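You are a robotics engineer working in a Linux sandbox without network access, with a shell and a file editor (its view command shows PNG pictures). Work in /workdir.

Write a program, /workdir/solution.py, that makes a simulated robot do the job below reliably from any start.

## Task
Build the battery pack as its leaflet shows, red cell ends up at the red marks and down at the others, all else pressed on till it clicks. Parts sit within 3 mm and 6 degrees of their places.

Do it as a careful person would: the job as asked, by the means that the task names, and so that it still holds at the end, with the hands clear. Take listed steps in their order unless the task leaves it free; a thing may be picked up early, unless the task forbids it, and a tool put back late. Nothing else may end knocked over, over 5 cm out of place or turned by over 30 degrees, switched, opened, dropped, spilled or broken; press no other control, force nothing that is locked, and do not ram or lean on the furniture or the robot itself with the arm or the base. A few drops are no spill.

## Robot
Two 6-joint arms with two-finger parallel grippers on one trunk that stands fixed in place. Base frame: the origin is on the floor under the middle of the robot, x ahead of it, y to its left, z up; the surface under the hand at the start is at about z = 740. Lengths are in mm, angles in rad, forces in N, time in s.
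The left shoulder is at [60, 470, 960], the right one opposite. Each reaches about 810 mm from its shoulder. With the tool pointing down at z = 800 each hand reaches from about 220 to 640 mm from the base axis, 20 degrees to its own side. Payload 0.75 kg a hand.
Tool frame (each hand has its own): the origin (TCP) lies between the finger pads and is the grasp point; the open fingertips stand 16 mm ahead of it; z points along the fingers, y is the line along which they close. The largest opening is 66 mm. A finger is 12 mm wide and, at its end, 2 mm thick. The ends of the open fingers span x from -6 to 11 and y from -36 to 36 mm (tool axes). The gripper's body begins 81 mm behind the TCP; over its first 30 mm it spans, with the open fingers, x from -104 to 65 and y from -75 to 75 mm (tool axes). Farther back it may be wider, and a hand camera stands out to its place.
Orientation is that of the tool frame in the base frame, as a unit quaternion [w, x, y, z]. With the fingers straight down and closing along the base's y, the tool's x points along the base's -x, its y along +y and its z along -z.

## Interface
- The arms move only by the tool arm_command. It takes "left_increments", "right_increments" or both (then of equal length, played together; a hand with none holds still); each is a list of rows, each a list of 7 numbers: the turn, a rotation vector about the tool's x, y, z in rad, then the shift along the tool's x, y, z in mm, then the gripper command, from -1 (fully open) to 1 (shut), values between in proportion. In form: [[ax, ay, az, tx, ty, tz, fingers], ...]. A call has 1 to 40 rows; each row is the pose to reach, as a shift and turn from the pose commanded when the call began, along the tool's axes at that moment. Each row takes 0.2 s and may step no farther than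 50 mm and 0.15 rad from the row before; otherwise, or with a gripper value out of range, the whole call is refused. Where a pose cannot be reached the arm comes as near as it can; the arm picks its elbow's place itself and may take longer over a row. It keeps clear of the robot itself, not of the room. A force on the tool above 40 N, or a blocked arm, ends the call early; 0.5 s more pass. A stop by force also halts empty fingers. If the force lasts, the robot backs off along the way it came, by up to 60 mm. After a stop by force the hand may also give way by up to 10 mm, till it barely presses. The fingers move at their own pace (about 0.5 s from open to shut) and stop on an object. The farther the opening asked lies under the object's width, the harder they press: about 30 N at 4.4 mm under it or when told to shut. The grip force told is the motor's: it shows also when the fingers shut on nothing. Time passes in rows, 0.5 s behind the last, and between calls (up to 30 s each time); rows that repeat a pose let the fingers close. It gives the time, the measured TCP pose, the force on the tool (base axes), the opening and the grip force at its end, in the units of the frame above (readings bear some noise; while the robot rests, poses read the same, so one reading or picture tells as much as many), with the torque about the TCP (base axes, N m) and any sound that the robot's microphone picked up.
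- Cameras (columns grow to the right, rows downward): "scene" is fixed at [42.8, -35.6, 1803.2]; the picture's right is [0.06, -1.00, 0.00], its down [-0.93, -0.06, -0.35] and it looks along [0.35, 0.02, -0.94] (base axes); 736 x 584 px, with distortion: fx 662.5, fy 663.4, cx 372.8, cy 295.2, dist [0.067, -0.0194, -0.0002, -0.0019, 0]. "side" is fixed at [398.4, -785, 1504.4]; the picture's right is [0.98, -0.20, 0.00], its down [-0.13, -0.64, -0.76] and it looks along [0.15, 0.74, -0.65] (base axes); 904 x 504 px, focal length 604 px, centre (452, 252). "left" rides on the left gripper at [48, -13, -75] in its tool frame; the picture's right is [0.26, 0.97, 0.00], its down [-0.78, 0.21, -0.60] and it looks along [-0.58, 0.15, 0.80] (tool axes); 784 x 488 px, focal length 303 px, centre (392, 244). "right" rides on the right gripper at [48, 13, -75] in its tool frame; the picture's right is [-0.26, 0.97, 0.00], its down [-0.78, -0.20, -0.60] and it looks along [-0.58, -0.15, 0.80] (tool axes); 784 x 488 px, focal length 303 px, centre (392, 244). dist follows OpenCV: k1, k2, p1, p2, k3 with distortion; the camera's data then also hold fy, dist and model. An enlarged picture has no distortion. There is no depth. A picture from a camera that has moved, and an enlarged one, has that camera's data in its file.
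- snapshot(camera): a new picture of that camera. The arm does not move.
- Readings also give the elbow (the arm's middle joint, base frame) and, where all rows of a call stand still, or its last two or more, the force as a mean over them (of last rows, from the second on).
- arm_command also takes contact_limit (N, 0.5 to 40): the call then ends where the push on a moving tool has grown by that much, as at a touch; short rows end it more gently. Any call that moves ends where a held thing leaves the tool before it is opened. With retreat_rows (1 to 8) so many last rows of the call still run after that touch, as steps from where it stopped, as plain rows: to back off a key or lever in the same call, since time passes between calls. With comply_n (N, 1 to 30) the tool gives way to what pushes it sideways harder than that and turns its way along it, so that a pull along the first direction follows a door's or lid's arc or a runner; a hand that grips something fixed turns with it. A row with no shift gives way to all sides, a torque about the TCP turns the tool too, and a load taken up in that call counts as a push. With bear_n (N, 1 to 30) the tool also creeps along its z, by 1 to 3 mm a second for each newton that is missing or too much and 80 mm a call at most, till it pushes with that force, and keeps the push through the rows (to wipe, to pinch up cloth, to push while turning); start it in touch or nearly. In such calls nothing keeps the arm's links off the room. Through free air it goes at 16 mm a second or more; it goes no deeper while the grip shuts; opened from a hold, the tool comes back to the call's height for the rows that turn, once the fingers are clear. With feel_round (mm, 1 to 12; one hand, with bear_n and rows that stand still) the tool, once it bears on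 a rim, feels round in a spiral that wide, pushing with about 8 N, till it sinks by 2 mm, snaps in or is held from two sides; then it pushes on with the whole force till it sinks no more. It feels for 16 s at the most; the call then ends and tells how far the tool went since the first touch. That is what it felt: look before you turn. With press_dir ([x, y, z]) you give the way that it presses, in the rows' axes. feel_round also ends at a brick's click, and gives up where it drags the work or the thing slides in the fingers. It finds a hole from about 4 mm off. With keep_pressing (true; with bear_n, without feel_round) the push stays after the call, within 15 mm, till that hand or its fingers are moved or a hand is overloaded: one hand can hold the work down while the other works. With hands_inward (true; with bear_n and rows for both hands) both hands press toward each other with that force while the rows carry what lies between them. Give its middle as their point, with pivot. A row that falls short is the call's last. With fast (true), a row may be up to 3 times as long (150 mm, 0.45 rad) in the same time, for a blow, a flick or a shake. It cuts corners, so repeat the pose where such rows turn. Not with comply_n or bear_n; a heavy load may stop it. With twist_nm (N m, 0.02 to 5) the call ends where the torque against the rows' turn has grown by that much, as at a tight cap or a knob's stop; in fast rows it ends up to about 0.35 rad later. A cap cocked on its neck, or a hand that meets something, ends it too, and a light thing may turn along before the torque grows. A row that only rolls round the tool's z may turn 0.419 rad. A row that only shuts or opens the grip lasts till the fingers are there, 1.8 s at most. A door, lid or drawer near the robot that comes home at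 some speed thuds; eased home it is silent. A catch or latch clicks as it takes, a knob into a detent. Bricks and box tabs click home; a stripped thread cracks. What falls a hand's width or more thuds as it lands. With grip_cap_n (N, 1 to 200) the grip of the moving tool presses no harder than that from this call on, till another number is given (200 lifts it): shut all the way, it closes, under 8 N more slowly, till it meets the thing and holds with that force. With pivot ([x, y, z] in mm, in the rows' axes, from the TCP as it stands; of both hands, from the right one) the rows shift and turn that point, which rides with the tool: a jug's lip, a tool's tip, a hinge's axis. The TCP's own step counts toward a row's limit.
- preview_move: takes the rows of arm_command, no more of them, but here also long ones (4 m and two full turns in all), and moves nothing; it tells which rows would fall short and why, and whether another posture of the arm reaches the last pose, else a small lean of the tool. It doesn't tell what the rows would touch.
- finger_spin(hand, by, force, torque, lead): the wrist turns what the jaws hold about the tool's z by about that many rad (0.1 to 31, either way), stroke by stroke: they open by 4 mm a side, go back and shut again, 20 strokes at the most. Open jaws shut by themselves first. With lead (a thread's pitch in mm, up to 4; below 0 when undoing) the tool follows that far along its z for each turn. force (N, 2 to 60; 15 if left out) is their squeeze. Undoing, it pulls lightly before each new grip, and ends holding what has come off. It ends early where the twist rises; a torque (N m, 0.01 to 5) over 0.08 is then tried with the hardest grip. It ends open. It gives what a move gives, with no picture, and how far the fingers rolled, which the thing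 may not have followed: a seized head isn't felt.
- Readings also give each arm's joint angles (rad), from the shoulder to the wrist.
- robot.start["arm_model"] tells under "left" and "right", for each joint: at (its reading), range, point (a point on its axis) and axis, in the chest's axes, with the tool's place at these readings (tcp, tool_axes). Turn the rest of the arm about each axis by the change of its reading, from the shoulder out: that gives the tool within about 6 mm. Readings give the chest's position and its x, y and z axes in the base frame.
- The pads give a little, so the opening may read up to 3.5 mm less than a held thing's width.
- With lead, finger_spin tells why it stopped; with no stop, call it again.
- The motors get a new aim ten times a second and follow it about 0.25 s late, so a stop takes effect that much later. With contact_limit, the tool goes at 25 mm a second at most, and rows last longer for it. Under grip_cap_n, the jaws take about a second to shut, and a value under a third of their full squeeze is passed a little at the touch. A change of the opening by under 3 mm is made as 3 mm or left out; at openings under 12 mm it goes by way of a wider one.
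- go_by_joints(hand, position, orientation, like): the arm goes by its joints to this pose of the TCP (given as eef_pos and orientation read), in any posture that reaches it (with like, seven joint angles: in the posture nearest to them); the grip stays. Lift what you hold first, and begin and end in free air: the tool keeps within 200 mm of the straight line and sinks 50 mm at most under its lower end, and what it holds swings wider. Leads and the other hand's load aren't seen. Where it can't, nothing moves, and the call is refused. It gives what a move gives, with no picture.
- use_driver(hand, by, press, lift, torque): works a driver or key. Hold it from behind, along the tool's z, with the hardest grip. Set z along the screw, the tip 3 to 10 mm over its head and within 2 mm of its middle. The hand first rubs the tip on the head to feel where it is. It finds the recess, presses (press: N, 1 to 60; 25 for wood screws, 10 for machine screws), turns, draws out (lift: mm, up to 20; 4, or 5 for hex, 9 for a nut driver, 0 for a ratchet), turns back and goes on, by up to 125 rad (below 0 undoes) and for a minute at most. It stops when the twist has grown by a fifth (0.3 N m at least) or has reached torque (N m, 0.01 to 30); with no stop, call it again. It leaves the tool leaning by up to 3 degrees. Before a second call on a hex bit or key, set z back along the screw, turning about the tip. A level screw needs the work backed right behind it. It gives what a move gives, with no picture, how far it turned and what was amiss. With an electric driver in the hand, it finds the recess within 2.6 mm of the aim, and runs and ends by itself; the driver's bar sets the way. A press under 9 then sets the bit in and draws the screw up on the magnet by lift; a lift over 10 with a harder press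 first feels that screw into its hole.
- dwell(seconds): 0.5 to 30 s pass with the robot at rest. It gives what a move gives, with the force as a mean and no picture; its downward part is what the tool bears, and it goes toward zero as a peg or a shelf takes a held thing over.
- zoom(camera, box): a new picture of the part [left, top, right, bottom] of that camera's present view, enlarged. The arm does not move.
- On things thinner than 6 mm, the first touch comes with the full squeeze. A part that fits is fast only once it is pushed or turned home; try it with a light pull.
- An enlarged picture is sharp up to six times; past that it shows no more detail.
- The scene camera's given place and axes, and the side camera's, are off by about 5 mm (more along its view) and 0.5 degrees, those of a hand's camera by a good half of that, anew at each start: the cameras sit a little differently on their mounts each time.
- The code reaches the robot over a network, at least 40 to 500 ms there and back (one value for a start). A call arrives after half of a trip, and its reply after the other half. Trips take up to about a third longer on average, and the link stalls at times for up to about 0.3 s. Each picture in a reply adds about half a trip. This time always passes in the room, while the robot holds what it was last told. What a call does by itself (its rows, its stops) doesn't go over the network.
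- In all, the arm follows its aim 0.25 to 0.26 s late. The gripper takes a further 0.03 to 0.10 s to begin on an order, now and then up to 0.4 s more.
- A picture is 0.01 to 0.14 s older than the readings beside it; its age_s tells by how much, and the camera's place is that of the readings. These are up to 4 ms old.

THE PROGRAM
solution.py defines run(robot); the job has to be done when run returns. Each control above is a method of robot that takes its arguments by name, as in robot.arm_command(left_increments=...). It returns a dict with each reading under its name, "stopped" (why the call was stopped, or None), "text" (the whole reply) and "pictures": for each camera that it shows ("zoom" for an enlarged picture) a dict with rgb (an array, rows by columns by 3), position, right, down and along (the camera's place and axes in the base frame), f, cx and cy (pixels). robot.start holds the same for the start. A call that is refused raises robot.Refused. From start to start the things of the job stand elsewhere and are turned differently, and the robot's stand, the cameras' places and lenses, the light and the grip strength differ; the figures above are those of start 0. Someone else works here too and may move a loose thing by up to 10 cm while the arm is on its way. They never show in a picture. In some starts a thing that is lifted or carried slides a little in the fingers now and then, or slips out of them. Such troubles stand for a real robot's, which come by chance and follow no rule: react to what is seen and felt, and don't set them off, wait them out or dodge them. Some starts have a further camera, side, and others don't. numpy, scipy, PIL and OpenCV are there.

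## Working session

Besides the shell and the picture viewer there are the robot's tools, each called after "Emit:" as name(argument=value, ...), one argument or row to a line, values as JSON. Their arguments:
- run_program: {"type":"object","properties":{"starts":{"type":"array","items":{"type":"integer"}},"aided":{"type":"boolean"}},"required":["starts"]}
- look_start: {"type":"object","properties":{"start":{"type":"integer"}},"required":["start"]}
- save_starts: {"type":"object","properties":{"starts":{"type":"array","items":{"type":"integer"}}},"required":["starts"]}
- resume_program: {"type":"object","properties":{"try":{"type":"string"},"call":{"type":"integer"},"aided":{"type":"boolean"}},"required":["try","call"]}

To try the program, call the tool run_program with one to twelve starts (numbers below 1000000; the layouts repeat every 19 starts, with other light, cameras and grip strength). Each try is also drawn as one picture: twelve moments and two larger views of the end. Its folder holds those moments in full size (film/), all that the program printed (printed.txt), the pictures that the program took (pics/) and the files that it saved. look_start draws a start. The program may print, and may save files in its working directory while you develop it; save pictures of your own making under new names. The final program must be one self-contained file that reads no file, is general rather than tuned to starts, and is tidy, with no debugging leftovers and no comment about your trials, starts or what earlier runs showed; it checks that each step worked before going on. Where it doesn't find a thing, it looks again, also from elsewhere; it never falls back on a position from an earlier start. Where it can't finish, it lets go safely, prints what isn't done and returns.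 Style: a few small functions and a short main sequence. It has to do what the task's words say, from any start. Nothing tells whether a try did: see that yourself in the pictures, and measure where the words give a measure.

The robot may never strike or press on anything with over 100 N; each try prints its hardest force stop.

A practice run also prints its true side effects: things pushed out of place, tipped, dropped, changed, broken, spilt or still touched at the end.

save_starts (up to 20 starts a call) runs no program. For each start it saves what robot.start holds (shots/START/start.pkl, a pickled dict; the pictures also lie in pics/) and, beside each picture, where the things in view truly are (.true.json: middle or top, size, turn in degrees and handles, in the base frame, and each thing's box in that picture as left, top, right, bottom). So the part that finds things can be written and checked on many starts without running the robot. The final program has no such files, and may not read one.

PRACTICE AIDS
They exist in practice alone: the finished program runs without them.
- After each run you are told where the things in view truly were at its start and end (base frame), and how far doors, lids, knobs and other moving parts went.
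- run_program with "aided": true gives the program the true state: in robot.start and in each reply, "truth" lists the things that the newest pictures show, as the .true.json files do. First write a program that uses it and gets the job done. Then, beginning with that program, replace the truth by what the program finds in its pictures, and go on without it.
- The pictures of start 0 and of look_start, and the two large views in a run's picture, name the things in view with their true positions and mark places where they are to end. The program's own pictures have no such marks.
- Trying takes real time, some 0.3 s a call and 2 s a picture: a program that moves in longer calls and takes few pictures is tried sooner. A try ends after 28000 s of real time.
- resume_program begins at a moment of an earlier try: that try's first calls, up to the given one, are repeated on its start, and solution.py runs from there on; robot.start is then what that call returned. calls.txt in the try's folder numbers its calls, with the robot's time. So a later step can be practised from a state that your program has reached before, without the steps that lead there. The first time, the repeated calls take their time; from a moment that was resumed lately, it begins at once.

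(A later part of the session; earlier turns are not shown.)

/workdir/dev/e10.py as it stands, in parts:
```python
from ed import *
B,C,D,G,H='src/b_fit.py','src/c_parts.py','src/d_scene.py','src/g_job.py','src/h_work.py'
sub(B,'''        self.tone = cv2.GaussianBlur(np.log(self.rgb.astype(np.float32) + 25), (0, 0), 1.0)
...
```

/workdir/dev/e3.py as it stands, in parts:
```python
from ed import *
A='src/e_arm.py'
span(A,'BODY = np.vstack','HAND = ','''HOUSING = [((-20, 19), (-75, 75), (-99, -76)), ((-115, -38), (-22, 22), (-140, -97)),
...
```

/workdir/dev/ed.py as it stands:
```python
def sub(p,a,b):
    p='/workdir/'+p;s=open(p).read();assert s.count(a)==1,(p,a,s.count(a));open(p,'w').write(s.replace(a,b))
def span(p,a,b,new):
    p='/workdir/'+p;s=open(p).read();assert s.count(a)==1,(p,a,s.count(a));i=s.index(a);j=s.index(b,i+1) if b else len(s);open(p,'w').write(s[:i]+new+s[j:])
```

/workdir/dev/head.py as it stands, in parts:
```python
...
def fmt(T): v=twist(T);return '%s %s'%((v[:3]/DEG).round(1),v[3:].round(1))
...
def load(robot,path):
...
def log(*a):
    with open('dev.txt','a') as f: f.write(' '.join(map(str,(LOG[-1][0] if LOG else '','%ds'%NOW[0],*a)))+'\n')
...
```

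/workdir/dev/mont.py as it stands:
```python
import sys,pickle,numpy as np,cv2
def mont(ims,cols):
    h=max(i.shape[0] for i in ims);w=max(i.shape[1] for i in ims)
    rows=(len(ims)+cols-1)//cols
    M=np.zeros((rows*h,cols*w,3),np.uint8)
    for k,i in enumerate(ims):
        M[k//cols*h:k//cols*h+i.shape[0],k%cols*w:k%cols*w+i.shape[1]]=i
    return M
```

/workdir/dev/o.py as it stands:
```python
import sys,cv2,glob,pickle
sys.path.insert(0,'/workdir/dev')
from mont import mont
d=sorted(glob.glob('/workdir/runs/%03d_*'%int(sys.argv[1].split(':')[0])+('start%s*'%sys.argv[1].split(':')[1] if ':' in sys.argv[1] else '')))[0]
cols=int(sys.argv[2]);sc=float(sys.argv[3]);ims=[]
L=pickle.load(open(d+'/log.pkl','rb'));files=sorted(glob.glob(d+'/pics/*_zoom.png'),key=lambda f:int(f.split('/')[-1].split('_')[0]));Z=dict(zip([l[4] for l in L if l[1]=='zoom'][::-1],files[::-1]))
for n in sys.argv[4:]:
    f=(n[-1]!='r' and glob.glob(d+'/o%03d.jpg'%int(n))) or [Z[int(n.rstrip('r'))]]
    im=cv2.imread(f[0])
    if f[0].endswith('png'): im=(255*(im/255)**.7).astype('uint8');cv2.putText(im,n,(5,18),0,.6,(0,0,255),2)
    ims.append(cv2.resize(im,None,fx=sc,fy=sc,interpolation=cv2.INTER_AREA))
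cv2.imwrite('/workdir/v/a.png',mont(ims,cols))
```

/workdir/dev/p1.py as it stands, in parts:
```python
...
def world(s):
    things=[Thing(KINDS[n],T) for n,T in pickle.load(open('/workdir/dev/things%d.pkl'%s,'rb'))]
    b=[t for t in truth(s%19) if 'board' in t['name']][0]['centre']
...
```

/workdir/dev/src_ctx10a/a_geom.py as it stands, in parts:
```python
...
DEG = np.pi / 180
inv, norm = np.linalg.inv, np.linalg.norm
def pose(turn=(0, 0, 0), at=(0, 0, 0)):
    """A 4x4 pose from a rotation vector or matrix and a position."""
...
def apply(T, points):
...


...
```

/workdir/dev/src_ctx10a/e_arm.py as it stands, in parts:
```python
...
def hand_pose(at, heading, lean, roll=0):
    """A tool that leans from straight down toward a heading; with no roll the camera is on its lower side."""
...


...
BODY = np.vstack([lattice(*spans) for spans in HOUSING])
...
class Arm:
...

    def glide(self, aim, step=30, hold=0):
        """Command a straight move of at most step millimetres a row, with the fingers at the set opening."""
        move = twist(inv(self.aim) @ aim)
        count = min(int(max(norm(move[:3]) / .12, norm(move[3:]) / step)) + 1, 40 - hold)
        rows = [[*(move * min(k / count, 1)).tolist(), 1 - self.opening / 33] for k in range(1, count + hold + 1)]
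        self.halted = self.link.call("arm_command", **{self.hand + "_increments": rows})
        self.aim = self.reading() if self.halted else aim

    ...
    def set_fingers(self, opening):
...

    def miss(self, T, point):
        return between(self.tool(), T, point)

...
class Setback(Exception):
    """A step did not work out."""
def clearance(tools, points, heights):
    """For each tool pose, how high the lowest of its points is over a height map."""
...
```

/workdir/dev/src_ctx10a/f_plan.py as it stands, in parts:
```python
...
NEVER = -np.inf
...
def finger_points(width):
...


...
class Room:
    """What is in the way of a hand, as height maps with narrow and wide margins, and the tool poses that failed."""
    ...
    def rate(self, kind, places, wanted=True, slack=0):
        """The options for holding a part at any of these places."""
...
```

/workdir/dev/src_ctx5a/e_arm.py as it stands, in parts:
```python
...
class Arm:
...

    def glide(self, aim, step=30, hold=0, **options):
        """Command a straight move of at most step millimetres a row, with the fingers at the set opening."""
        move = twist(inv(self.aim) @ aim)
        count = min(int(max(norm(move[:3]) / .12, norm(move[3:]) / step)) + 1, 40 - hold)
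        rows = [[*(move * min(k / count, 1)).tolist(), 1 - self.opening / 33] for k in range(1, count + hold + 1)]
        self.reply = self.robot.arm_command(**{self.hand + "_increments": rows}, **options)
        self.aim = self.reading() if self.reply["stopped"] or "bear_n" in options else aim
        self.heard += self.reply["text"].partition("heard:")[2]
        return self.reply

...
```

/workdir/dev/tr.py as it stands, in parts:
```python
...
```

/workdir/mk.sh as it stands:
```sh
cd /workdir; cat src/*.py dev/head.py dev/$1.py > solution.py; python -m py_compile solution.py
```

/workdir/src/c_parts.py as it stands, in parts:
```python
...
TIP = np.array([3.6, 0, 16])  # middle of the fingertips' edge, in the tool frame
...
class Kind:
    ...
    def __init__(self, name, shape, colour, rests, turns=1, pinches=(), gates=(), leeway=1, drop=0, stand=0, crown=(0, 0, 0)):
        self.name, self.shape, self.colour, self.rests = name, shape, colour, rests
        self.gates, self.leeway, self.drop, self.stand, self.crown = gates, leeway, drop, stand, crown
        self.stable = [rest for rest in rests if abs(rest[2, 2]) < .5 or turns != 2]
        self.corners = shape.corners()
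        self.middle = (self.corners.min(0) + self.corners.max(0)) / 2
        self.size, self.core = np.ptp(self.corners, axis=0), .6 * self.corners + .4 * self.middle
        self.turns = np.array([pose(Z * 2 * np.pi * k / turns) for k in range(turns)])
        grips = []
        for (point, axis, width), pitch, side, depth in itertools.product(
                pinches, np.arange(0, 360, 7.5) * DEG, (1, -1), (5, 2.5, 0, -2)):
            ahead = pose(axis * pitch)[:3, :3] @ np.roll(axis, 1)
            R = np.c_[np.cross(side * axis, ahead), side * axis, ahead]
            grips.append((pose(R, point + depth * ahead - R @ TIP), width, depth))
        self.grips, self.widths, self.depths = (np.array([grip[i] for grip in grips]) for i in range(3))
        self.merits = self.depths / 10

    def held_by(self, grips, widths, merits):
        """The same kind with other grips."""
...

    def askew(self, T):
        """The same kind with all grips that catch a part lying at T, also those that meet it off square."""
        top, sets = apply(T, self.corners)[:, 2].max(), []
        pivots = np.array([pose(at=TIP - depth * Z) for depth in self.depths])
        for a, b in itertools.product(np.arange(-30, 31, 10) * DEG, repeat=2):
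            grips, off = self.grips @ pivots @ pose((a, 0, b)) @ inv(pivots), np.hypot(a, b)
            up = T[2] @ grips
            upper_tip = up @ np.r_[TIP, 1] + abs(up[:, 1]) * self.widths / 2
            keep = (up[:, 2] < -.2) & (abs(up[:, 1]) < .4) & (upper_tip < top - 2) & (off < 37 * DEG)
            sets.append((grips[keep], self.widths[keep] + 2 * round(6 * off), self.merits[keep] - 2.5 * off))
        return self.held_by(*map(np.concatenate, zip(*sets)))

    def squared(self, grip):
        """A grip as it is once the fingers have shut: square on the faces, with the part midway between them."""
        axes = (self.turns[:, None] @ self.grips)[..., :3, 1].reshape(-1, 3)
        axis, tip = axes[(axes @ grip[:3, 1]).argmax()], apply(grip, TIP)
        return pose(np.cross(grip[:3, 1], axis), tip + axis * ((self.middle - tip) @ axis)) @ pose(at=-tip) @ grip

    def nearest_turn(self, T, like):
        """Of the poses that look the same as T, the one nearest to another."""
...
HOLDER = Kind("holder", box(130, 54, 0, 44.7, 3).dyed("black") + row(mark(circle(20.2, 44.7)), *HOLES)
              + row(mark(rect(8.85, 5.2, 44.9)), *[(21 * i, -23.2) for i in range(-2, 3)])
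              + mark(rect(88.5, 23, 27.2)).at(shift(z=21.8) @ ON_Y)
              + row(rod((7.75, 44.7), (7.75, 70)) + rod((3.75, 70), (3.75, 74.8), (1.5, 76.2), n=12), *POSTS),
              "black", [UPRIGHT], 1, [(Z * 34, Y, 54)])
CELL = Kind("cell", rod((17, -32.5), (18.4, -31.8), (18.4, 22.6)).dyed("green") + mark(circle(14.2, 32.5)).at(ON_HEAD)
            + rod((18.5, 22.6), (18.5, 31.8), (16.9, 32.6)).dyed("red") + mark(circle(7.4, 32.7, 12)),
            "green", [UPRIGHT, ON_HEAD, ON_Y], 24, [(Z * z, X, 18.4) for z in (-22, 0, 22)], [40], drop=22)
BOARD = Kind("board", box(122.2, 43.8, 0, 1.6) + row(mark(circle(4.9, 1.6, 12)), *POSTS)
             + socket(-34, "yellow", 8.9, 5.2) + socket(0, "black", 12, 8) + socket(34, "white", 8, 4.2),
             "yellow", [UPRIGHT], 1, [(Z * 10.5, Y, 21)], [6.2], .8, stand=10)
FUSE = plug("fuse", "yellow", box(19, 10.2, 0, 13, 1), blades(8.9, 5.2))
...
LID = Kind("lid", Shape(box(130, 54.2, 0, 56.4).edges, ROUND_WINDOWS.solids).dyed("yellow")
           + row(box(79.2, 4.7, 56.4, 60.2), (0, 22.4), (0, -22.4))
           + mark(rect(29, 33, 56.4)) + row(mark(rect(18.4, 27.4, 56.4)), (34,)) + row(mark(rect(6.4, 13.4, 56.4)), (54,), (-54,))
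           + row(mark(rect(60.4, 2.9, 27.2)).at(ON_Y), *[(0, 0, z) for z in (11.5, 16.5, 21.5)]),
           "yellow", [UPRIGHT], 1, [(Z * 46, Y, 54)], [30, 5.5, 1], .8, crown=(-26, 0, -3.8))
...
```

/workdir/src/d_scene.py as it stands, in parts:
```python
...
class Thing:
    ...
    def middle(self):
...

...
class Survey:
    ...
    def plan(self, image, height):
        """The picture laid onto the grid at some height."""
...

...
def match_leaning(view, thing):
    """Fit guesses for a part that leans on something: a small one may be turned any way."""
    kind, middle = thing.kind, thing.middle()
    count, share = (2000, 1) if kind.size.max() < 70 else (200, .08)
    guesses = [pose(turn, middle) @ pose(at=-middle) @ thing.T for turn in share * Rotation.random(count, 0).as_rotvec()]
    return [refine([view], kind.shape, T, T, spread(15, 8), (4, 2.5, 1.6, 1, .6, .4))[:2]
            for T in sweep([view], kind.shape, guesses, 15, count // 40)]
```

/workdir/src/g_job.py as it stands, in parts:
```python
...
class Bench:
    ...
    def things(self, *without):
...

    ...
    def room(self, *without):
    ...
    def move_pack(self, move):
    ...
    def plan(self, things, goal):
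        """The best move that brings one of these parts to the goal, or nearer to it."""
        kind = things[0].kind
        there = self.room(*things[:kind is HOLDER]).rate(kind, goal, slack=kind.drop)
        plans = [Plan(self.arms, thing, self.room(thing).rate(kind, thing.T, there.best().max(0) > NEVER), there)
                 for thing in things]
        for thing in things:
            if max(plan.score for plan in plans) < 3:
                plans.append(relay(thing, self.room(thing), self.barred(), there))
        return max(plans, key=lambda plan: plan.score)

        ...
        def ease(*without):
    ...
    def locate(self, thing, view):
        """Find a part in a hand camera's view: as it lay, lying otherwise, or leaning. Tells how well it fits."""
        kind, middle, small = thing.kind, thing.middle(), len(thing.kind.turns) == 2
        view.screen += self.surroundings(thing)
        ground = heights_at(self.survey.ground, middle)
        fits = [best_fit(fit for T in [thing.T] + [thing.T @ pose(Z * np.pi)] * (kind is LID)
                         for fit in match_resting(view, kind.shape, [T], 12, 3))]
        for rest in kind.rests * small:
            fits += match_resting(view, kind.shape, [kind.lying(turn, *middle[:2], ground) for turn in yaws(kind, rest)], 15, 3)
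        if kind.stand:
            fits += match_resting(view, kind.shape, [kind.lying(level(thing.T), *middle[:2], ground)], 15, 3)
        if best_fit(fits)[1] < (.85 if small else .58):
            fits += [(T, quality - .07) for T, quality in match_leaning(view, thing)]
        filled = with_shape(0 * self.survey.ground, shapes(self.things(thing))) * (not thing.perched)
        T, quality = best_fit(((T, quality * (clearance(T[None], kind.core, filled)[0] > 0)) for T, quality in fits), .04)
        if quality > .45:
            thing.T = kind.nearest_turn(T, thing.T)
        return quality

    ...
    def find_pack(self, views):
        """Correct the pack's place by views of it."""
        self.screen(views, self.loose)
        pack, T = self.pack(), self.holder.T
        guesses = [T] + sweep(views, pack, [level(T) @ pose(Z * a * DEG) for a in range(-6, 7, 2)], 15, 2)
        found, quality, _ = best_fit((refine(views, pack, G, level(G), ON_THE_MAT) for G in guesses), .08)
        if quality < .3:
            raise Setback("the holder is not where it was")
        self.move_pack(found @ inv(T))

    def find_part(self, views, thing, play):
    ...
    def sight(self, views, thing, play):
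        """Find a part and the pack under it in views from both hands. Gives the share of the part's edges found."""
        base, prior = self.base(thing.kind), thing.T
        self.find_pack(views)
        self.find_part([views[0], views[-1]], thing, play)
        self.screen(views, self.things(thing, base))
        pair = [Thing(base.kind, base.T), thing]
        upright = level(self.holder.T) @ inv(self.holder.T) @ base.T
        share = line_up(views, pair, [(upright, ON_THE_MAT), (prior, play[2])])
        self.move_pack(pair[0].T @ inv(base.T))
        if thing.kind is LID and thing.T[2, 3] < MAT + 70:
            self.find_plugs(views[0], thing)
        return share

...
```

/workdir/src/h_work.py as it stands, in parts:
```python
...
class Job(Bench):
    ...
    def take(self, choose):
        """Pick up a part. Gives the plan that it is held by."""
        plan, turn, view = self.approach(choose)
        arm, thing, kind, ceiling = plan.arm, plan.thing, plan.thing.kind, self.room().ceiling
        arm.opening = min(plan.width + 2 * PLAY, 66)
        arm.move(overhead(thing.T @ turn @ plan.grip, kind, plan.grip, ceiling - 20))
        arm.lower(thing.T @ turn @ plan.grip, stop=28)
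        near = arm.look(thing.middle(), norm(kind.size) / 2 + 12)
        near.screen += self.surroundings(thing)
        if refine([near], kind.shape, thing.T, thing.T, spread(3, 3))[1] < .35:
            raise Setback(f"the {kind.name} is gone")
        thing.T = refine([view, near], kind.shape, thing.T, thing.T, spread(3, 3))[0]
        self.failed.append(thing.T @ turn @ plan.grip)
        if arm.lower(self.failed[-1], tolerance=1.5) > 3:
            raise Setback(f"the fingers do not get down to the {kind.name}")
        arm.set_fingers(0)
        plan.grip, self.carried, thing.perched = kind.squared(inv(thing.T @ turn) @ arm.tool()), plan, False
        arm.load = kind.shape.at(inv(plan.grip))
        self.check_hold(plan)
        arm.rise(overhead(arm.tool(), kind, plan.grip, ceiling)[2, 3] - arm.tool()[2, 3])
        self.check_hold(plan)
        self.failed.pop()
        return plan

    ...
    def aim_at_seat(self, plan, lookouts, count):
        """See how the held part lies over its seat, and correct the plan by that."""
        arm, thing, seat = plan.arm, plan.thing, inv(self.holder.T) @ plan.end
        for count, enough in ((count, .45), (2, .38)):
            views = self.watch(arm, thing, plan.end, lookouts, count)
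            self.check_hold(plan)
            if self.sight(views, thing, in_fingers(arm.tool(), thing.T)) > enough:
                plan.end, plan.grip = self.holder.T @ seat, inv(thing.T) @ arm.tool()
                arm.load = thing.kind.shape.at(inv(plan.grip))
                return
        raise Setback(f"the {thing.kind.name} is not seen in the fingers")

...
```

```bash
cd /workdir/dev && cat p1.py | head -22 | cut -c1-260; cat > v6.py <<'E'
from p1 import *
def desc(T): return 'lean%.0f head%.0f cam%s tiltY%.0f'%(np.degrees(np.arccos(-T[2,2])),np.degrees(np.arctan2(T[1,2],T[0,2])),'up' if T[2,0]>.2 else 'dn' if T[2,0]<-.2 else 'side',np.degrees(np.arcsin(T[2,1])))
for s in map(int,sys.argv[1:]):
    job=world(s);job.failed=[]
    for th in job.loose:
        if th.middle()[0]<570 or th.kind in(LID,BOARD) or th.kind is CELL and abs(th.T[2,2])>.9: continue
        line='%d %s %s:'%(s%19,th.kind.name[:5],th.middle().round())
        for name,room in(('bare',Room(job.arms,job.survey.fixed)),('all',job.room(th))):
            for nm,k in(('sq',th.kind),('ask',th.kind.askew(th.T))):
                o=room.rate(k,th.T);sc=o.scores
                a,i,g=np.unravel_index(sc.argmax(),sc.shape)
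                if sc.max()>NEVER: line+=' | %s %s %.1f w%.0f %s'%(name,nm,sc.max(),k.widths[g],desc(o.poses[i]@k.grips[g]))
                if sc.max()>2.2: break
        if 'ask' in line: print(line,flush=True)
E
OMP_NUM_THREADS=1 timeout 550 python v6.py $(seq 19 37); cd ..; python dev/o.py 32:76 2 0.6 $(python - <<'E'
import pickle
L=pickle.load(open('/workdir/runs/032_start76/log.pkl','rb'))
print(*['%dr'%l[4] for l in L if 376<=l[0]<=380 and l[1]=='zoom'])
E
)
```

```text
from sv import *
from tr import truth
import types
def fake_arms():
    st=pickle.load(open('/workdir/shots/0/start.pkl','rb'));r=types.SimpleNamespace(start=st)
    link=Link(r);return [Arm(link,h) for h in('left','right')]
def world(s):
    things=[Thing(KINDS[n],T) for n,T in pickle.load(open('/workdir/dev/things%d.pkl'%s,'rb'))]
    b=[t for t in truth(s%19) if 'board' in t['name']][0]['centre']
    H=pose(Z*-np.pi/2,(512,b[1]+190,751));C=H@inv(level(things[0].T))
    for t in things: t.T=C@t.T
    job=Job.__new__(Job);job.arms=fake_arms();job.holder=Thing(HOLDER,H);job.loose=things[1:];job.built=[];job.survey=Survey(stitch(tiles(s)),C)
    return job
def desc(T): return 'lean%.0f head%.0f cam%s tiltY%.0f'%(np.degrees(np.arccos(-T[2,2])),np.degrees(np.arctan2(T[1,2],T[0,2])),'up' if T[2,0]>.2 else 'dn' if T[2,0]<-.2 else 'side',np.degrees(np.arcsin(T[2,1])))
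if __name__=='__main__':
  for s in map(int,sys.argv[2:]):
    job=world(s);line='%d:'%(s%19);t0=time.time()
    for kind,seat in STEPS:
      for k in range(4):
        p=job.rescue()
        if not p: break
        line+=' [%s %s%.1f]'%(p.thing.kind.name[:2],p.arm.hand[0].upper(),p.score);p.thing.T=p.end
0 cell [648. 113. 749.]: | bare ask 1.7 w18 lean34 head-19 camup tiltY15 | all ask 0.4 w22 lean34 head-19 camdn tiltY-4
0 fuse [607.  -8. 756.]: | bare sq 1.5 w21 lean45 head26 camdn tiltY-0 | bare ask 1.5 w21 lean45 head26 camdn tiltY-0
0 gauge [625. 200. 748.]: | bare ask 0.9 w32 lean28 head-73 camdn tiltY-14 | all ask -1.1 w32 lean24 head-85 camup tiltY16
2 fuse [591. 249. 756.]: | bare sq 3.1 w19 lean8 head12 camside tiltY-0 | all ask 0.9 w23 lean0 head67 camside tiltY-0
3 gauge [634. 140. 752.]: | bare sq 1.3 w16 lean22 head-61 camup tiltY0 | bare ask 1.5 w18 lean30 head-61 camdn tiltY-5 | all ask -0.3 w20 lean22 head-61 camup tiltY8
4 fuse [613.  25. 756.]: | bare ask -0.0 w25 lean45 head-30 camdn tiltY0
6 cell [673. 142. 749.]: | bare sq 1.9 w18 lean38 head-2 camdn tiltY-0 | bare ask 2.0 w18 lean28 head-33 camup tiltY15 | all sq 1.5 w18 lean38 head-2 camdn tiltY-0 | all ask 1.5 w18 lean38 head-2 camdn tiltY-0
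6 cell [657. 220. 749.]: | bare sq 2.8 w18 lean23 head-3 camup tiltY-0 | all sq 1.6 w18 lean15 head-3 camup tiltY-0 | all ask 1.9 w18 lean27 head-36 camdn tiltY-15
6 fuse [617.  40. 756.]: | bare ask 1.0 w21 lean38 head-24 camup tiltY1
7 fuse [597. 226. 756.]: | bare sq 3.0 w19 lean22 head-37 camdn tiltY0 | all sq 1.2 w19 lean7 head-35 camside tiltY0 | all ask 1.4 w21 lean12 head-89 camside tiltY-11
9 cell [657. 227. 749.]: | bare sq 2.8 w18 lean22 head4 camup tiltY0 | all sq 1.7 w18 lean15 head3 camup tiltY0 | all ask 2.1 w18 lean27 head-29 camdn tiltY-15
9 gauge [580.  52. 759.]: | bare sq 2.7 w28 lean30 head-59 camup tiltY-1 | all sq 1.4 w28 lean30 head-59 camdn tiltY1 | all ask 1.4 w28 lean30 head-59 camdn tiltY1
10 butto [613. -91. 758.]: | bare sq 2.0 w22 lean45 head73 camdn tiltY-0 | bare ask 2.0 w22 lean45 head73 camdn tiltY-0 | all sq 2.0 w22 lean45 head73 camdn tiltY-0 | all ask 2.0 w22 lean45 head73 camdn tiltY-0
11 gauge [610. -12. 759.]: | bare sq 1.8 w24 lean44 head39 camdn tiltY-0 | bare ask 1.8 w24 lean44 head39 camdn tiltY-0
13 termi [599.  44. 765.]: | bare sq 2.2 w30 lean45 head-71 camdn tiltY1 | all ask 0.8 w34 lean30 head-50 camup tiltY0
14 termi [598. 262. 765.]: | bare sq 3.6 w30 lean15 head-6 camdn tiltY1 | all sq -0.0 w26 lean52 head-99 camup tiltY-0 | all ask 2.8 w32 lean13 head-56 camside tiltY-10
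14 fuse [610.  17. 756.]: | bare sq 1.1 w19 lean45 head-31 camdn tiltY0 | bare ask 1.1 w19 lean45 head-31 camdn tiltY0
15 gauge [591.  85. 765.]: | bare sq 2.6 w24 lean36 head9 camup tiltY-1 | all ask 0.6 w26 lean22 head-17 camup tiltY5
18 gauge [606. 172. 759.]: | bare sq 3.2 w28 lean23 head-16 camdn tiltY1 | all sq 0.7 w28 lean23 head-16 camup tiltY-1 | all ask 1.5 w30 lean16 head-16 camup tiltY2
```

View /workdir/v/a.png

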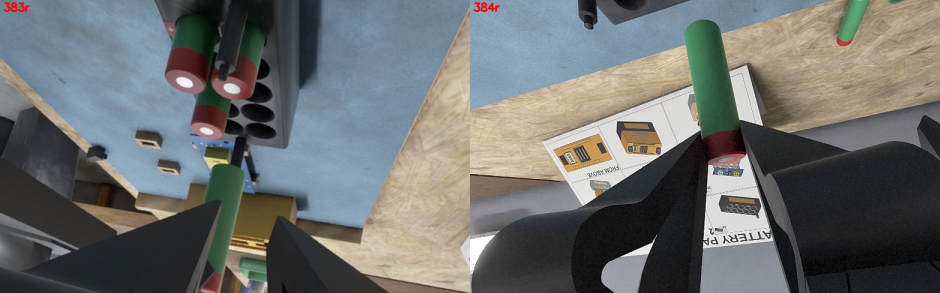

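```bash
cd /workdir/dev && cat > v7.py <<'E'
from p1 import *
job=world(23);th=[t for t in job.loose if t.kind is FUSE][0];room=Room(job.arms,job.survey.fixed);print(fmt(th.T),th.middle(),room.ceiling)
c=apply(th.T,Z*6.5);ax=th.T[:3,0]*np.sign(th.T[1,0]);h0=np.arctan2(ax[1],ax[0])-np.pi/2;print(c,h0/DEG)
for roll in(0,np.pi):
  for lean in(30,37,41,45,49):
    line='roll%d lean%d'%(roll,lean)
    for yaw in(0,-5,-10,-15,-20,-30):
        T=hand_pose(c,h0+yaw*DEG,lean*DEG,roll)@pose(at=0*Z-TIP);T=T[None]
        line+=' | %4.1f %3.0f %3.0f'%(job.arms[0].ease(T)[0],clearance(T,finger_points(21),room.narrow)[0],clearance(T,BODY,room.fair)[0])
    print(line)
E
OMP_NUM_THREADS=1 timeout 550 python v7.py
```

```text
[69.9 67.2 68.1] [610.8  24.6 756. ] [613.27  24.54 756.  ] 795.0
[617.28  24.39 756.04] -2.147761259756061
roll0 lean30 | -1.0   3  49 | -1.0   3  49 | -1.0   3  49 | -1.0   3  49 | -1.0   3  36 | -1.0   3  29
roll0 lean37 | -1.1   2  37 | -1.1   2  37 | -0.8   2  37 | -0.5   2  37 | -0.3   2  26 | -0.2   2  17
roll0 lean41 | -1.2   2  30 | -0.7   2  30 | -0.4   2  30 | -0.2   2  27 | -0.1   2  20 |  0.0   2  10
roll0 lean45 | -0.8   1  22 | -0.4   1  22 | -0.2   1  19 | -0.1   1  19 |  0.0   1  13 |  0.2   1   2
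roll0 lean49 | -0.6   1  15 | -0.3   1  15 | -0.1   1  10 |  0.0   1  10 |  0.1   1  10 |  0.1   1  -5
roll3 lean30 | -1.1   3  44 | -1.1   3  44 | -1.1   3  44 | -1.1   3  33 | -1.1   3  33 | -0.7   3  24
roll3 lean37 | -1.2   2  24 | -1.0   2  24 | -0.5   2  24 | -0.3   2  15 | -0.2   2  15 | -0.1   2   4
roll3 lean41 | -1.0   2  13 | -0.5   2  13 | -0.3   2  13 | -0.1   2   5 | -0.0   2   5 |  0.1   2  -7
roll3 lean45 | -0.7   2   1 | -0.4   2   1 | -0.2   2   1 | -0.0   2  -5 |  0.1   2  -5 |  0.2   2 -19
roll3 lean49 | -0.5   1 -10 | -0.3   1 -10 | -0.1   1 -10 |  0.0   1 -16 |  0.1   1 -16 |  0.0   1 -30
```

```bash
cd /workdir/dev && cat > e11.py <<'E'
from ed import *
B,C,D,E_,G,H='src/b_fit.py','src/c_parts.py','src/d_scene.py','src/e_arm.py','src/g_job.py','src/h_work.py'
span(C,"    def askew(","    def squared(",'''    def askew(self, T):
        """The same kind with all grips that catch a part lying at T, also those that meet it off square.

        These are safer where they reach beyond the part's middle, as it may else be squeezed out past the fingertips.
        """
        top, sets = apply(T, self.corners)[:, 2].max(), []
        pivots = np.array([pose(at=TIP - depth * Z) for depth in self.depths])
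        for a, b in itertools.product(np.arange(-30, 31, 10) * DEG, repeat=2):
            grips, off = self.grips @ pivots @ pose((a, 0, b)) @ inv(pivots), np.hypot(a, b)
            up = T[2] @ grips
            upper_tip = up @ np.r_[TIP, 1] + abs(up[:, 1]) * self.widths / 2
            keep = (up[:, 2] < -.2) & (abs(up[:, 1]) < .4) & (upper_tip < top - 2) & (off < 37 * DEG)
            grips, beyond = grips[keep], grips[keep]
            beyond[:, :3, 3] += 7 * (grips[:, :3, 2] - up[keep, 2:3] * T[2, :3])
            sets += [(option, self.widths[keep] + 2 * round(6 * off), self.merits[keep] - risk * off)
                     for option, risk in [(grips, 4)] + [(beyond, 2.5)] * bool(off)]
        return self.held_by(*map(np.concatenate, zip(*sets)))

''')
sub(C,"        self.stable = [rest for rest in rests if abs(rest[2, 2]) < .5 or turns != 2]\n","        self.small = turns == 2\n        self.stable = [rest for rest in rests if abs(rest[2, 2]) < .5 or not self.small]\n")
sub(G,"kind, middle, small = thing.kind, thing.middle(), len(thing.kind.turns) == 2","kind, middle = thing.kind, thing.middle()")
sub(G,"kind.rests * small","kind.rests * kind.small")
sub(G,"(.85 if small else .58)","(.85 if kind.small else .58)")
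sub(E_,"def glide(self, aim, step=30, hold=0):","def glide(self, aim, step=30, hold=0, **options):")
sub(E_,'**{self.hand + "_increments": rows})','**{self.hand + "_increments": rows}, **options)')
sub(E_,'''    def miss(self, T, point):
''','''    def grip(self, force):
        """Shut the fingers gently, so that a part settles between them, and then with up to this force."""
        self.opening = 0
        for cap in (4, force):
            self.glide(self.aim, hold=2, grip_cap_n=cap)

    def miss(self, T, point):
''')
sub(H,'''        arm.set_fingers(0)
        plan.grip, self.carried''','''        arm.grip(8 if kind.small and not plan.final else 200)
        plan.grip, self.carried''')
sub(G,"there = self.room(*things[:kind is HOLDER]).rate(","there = self.room(*(thing for thing in things if thing.perched or kind is HOLDER)).rate(")
sub(G,'"""Correct the pack\'s place by views of it."""','"""Correct the pack\'s place by views of it. Tells whether they show it."""')
sub(G,'''        if quality < .3:
            raise Setback("the holder is not where it was")
        self.move_pack(found @ inv(T))
''','''        if quality > .3:
            self.move_pack(found @ inv(T))
        return quality > .3
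''')
sub(G,'''        self.find_pack(views)
''','''        if not self.find_pack(views):
            return 0
''')
sub(H,'raise Setback(f"the {thing.kind.name} is not seen in the fingers")','raise Setback(f"the {thing.kind.name} is not seen over its place")')
E
python e11.py && sed -i 's/^for s in map(int,sys.argv\[1:\]):\n    job=world(s);job.__class__/X/' p7.py && OMP_NUM_THREADS=1 timeout 250 python v6.py 19 22 23 25 34 & 
cd /workdir/dev; sleep 3; OMP_NUM_THREADS=1 timeout 560 python p7.py 19 22 23 25 34; wait
```

```text
0 cell [648. 113. 749.]: | bare ask 1.7 w18 lean34 head-19 camup tiltY15 | all ask 0.3 w22 lean34 head-19 camdn tiltY-4
0 fuse [607.  -8. 756.]: | bare sq 1.5 w21 lean45 head26 camdn tiltY-0 | bare ask 1.5 w21 lean45 head26 camdn tiltY-0
0 gauge [625. 200. 748.]: | bare ask 0.8 w32 lean28 head-73 camdn tiltY-14 | all ask -1.3 w32 lean24 head-85 camup tiltY16
3 gauge [634. 140. 752.]: | bare sq 1.3 w16 lean22 head-61 camup tiltY0 | bare ask 1.4 w18 lean30 head-61 camdn tiltY-5 | all ask -0.8 w20 lean22 head-61 camup tiltY8
4 fuse [613.  25. 756.]: | bare ask -0.3 w23 lean47 head-30 camdn tiltY-7
6 cell [673. 142. 749.]: | bare sq 1.9 w18 lean38 head-2 camdn tiltY-0 | bare ask 2.0 w18 lean28 head-33 camup tiltY15 | all sq 1.5 w18 lean38 head-2 camdn tiltY-0 | all ask 1.5 w18 lean38 head-2 camdn tiltY-0
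6 cell [657. 220. 749.]: | bare sq 2.8 w18 lean23 head-3 camup tiltY-0 | all sq 1.6 w18 lean15 head-3 camup tiltY-0 | all ask 1.9 w18 lean27 head-36 camdn tiltY-15
6 fuse [617.  40. 756.]: | bare ask 0.8 w21 lean38 head-24 camdn tiltY-1
15 gauge [591.  85. 765.]: | bare sq 2.6 w24 lean36 head9 camup tiltY-1 | all ask 0.5 w26 lean22 head-17 camup tiltY5
0:  hoR4.8(386,-112) fuR2.2(407,56) hoR6.8(512,-30) | ceL1.0(362,200) gaL0.4(391,58) (20s)
3:  | boR5.0(410,-124) fuL3.7(364,80) gaL2.1(367,82) buR3.6(398,-122) (5s)
4:  hoR4.8(386,-88) ceL5.1(362,44) ceL5.1(410,56) fuL-2.0(360,209) hoR6.8(512,-30) | gaL4.6(403,10) (27s)
6:  hoR4.8(386,-112) ceL5.1(362,56) fuL1.0(352,-28) hoR6.8(512,-30) | ceL3.4(362,140) ceL2.7(362,140) gaR4.6(403,-112) (24s)
15:  | gaL0.9(364,205) buR3.2(411,-112) (5s)
```

```bash
cd /workdir && bash mk.sh x0; rm -rf runs/0{0[1-6],09,1?,2[0-7]}_*/film
```

```text
(no output)
```

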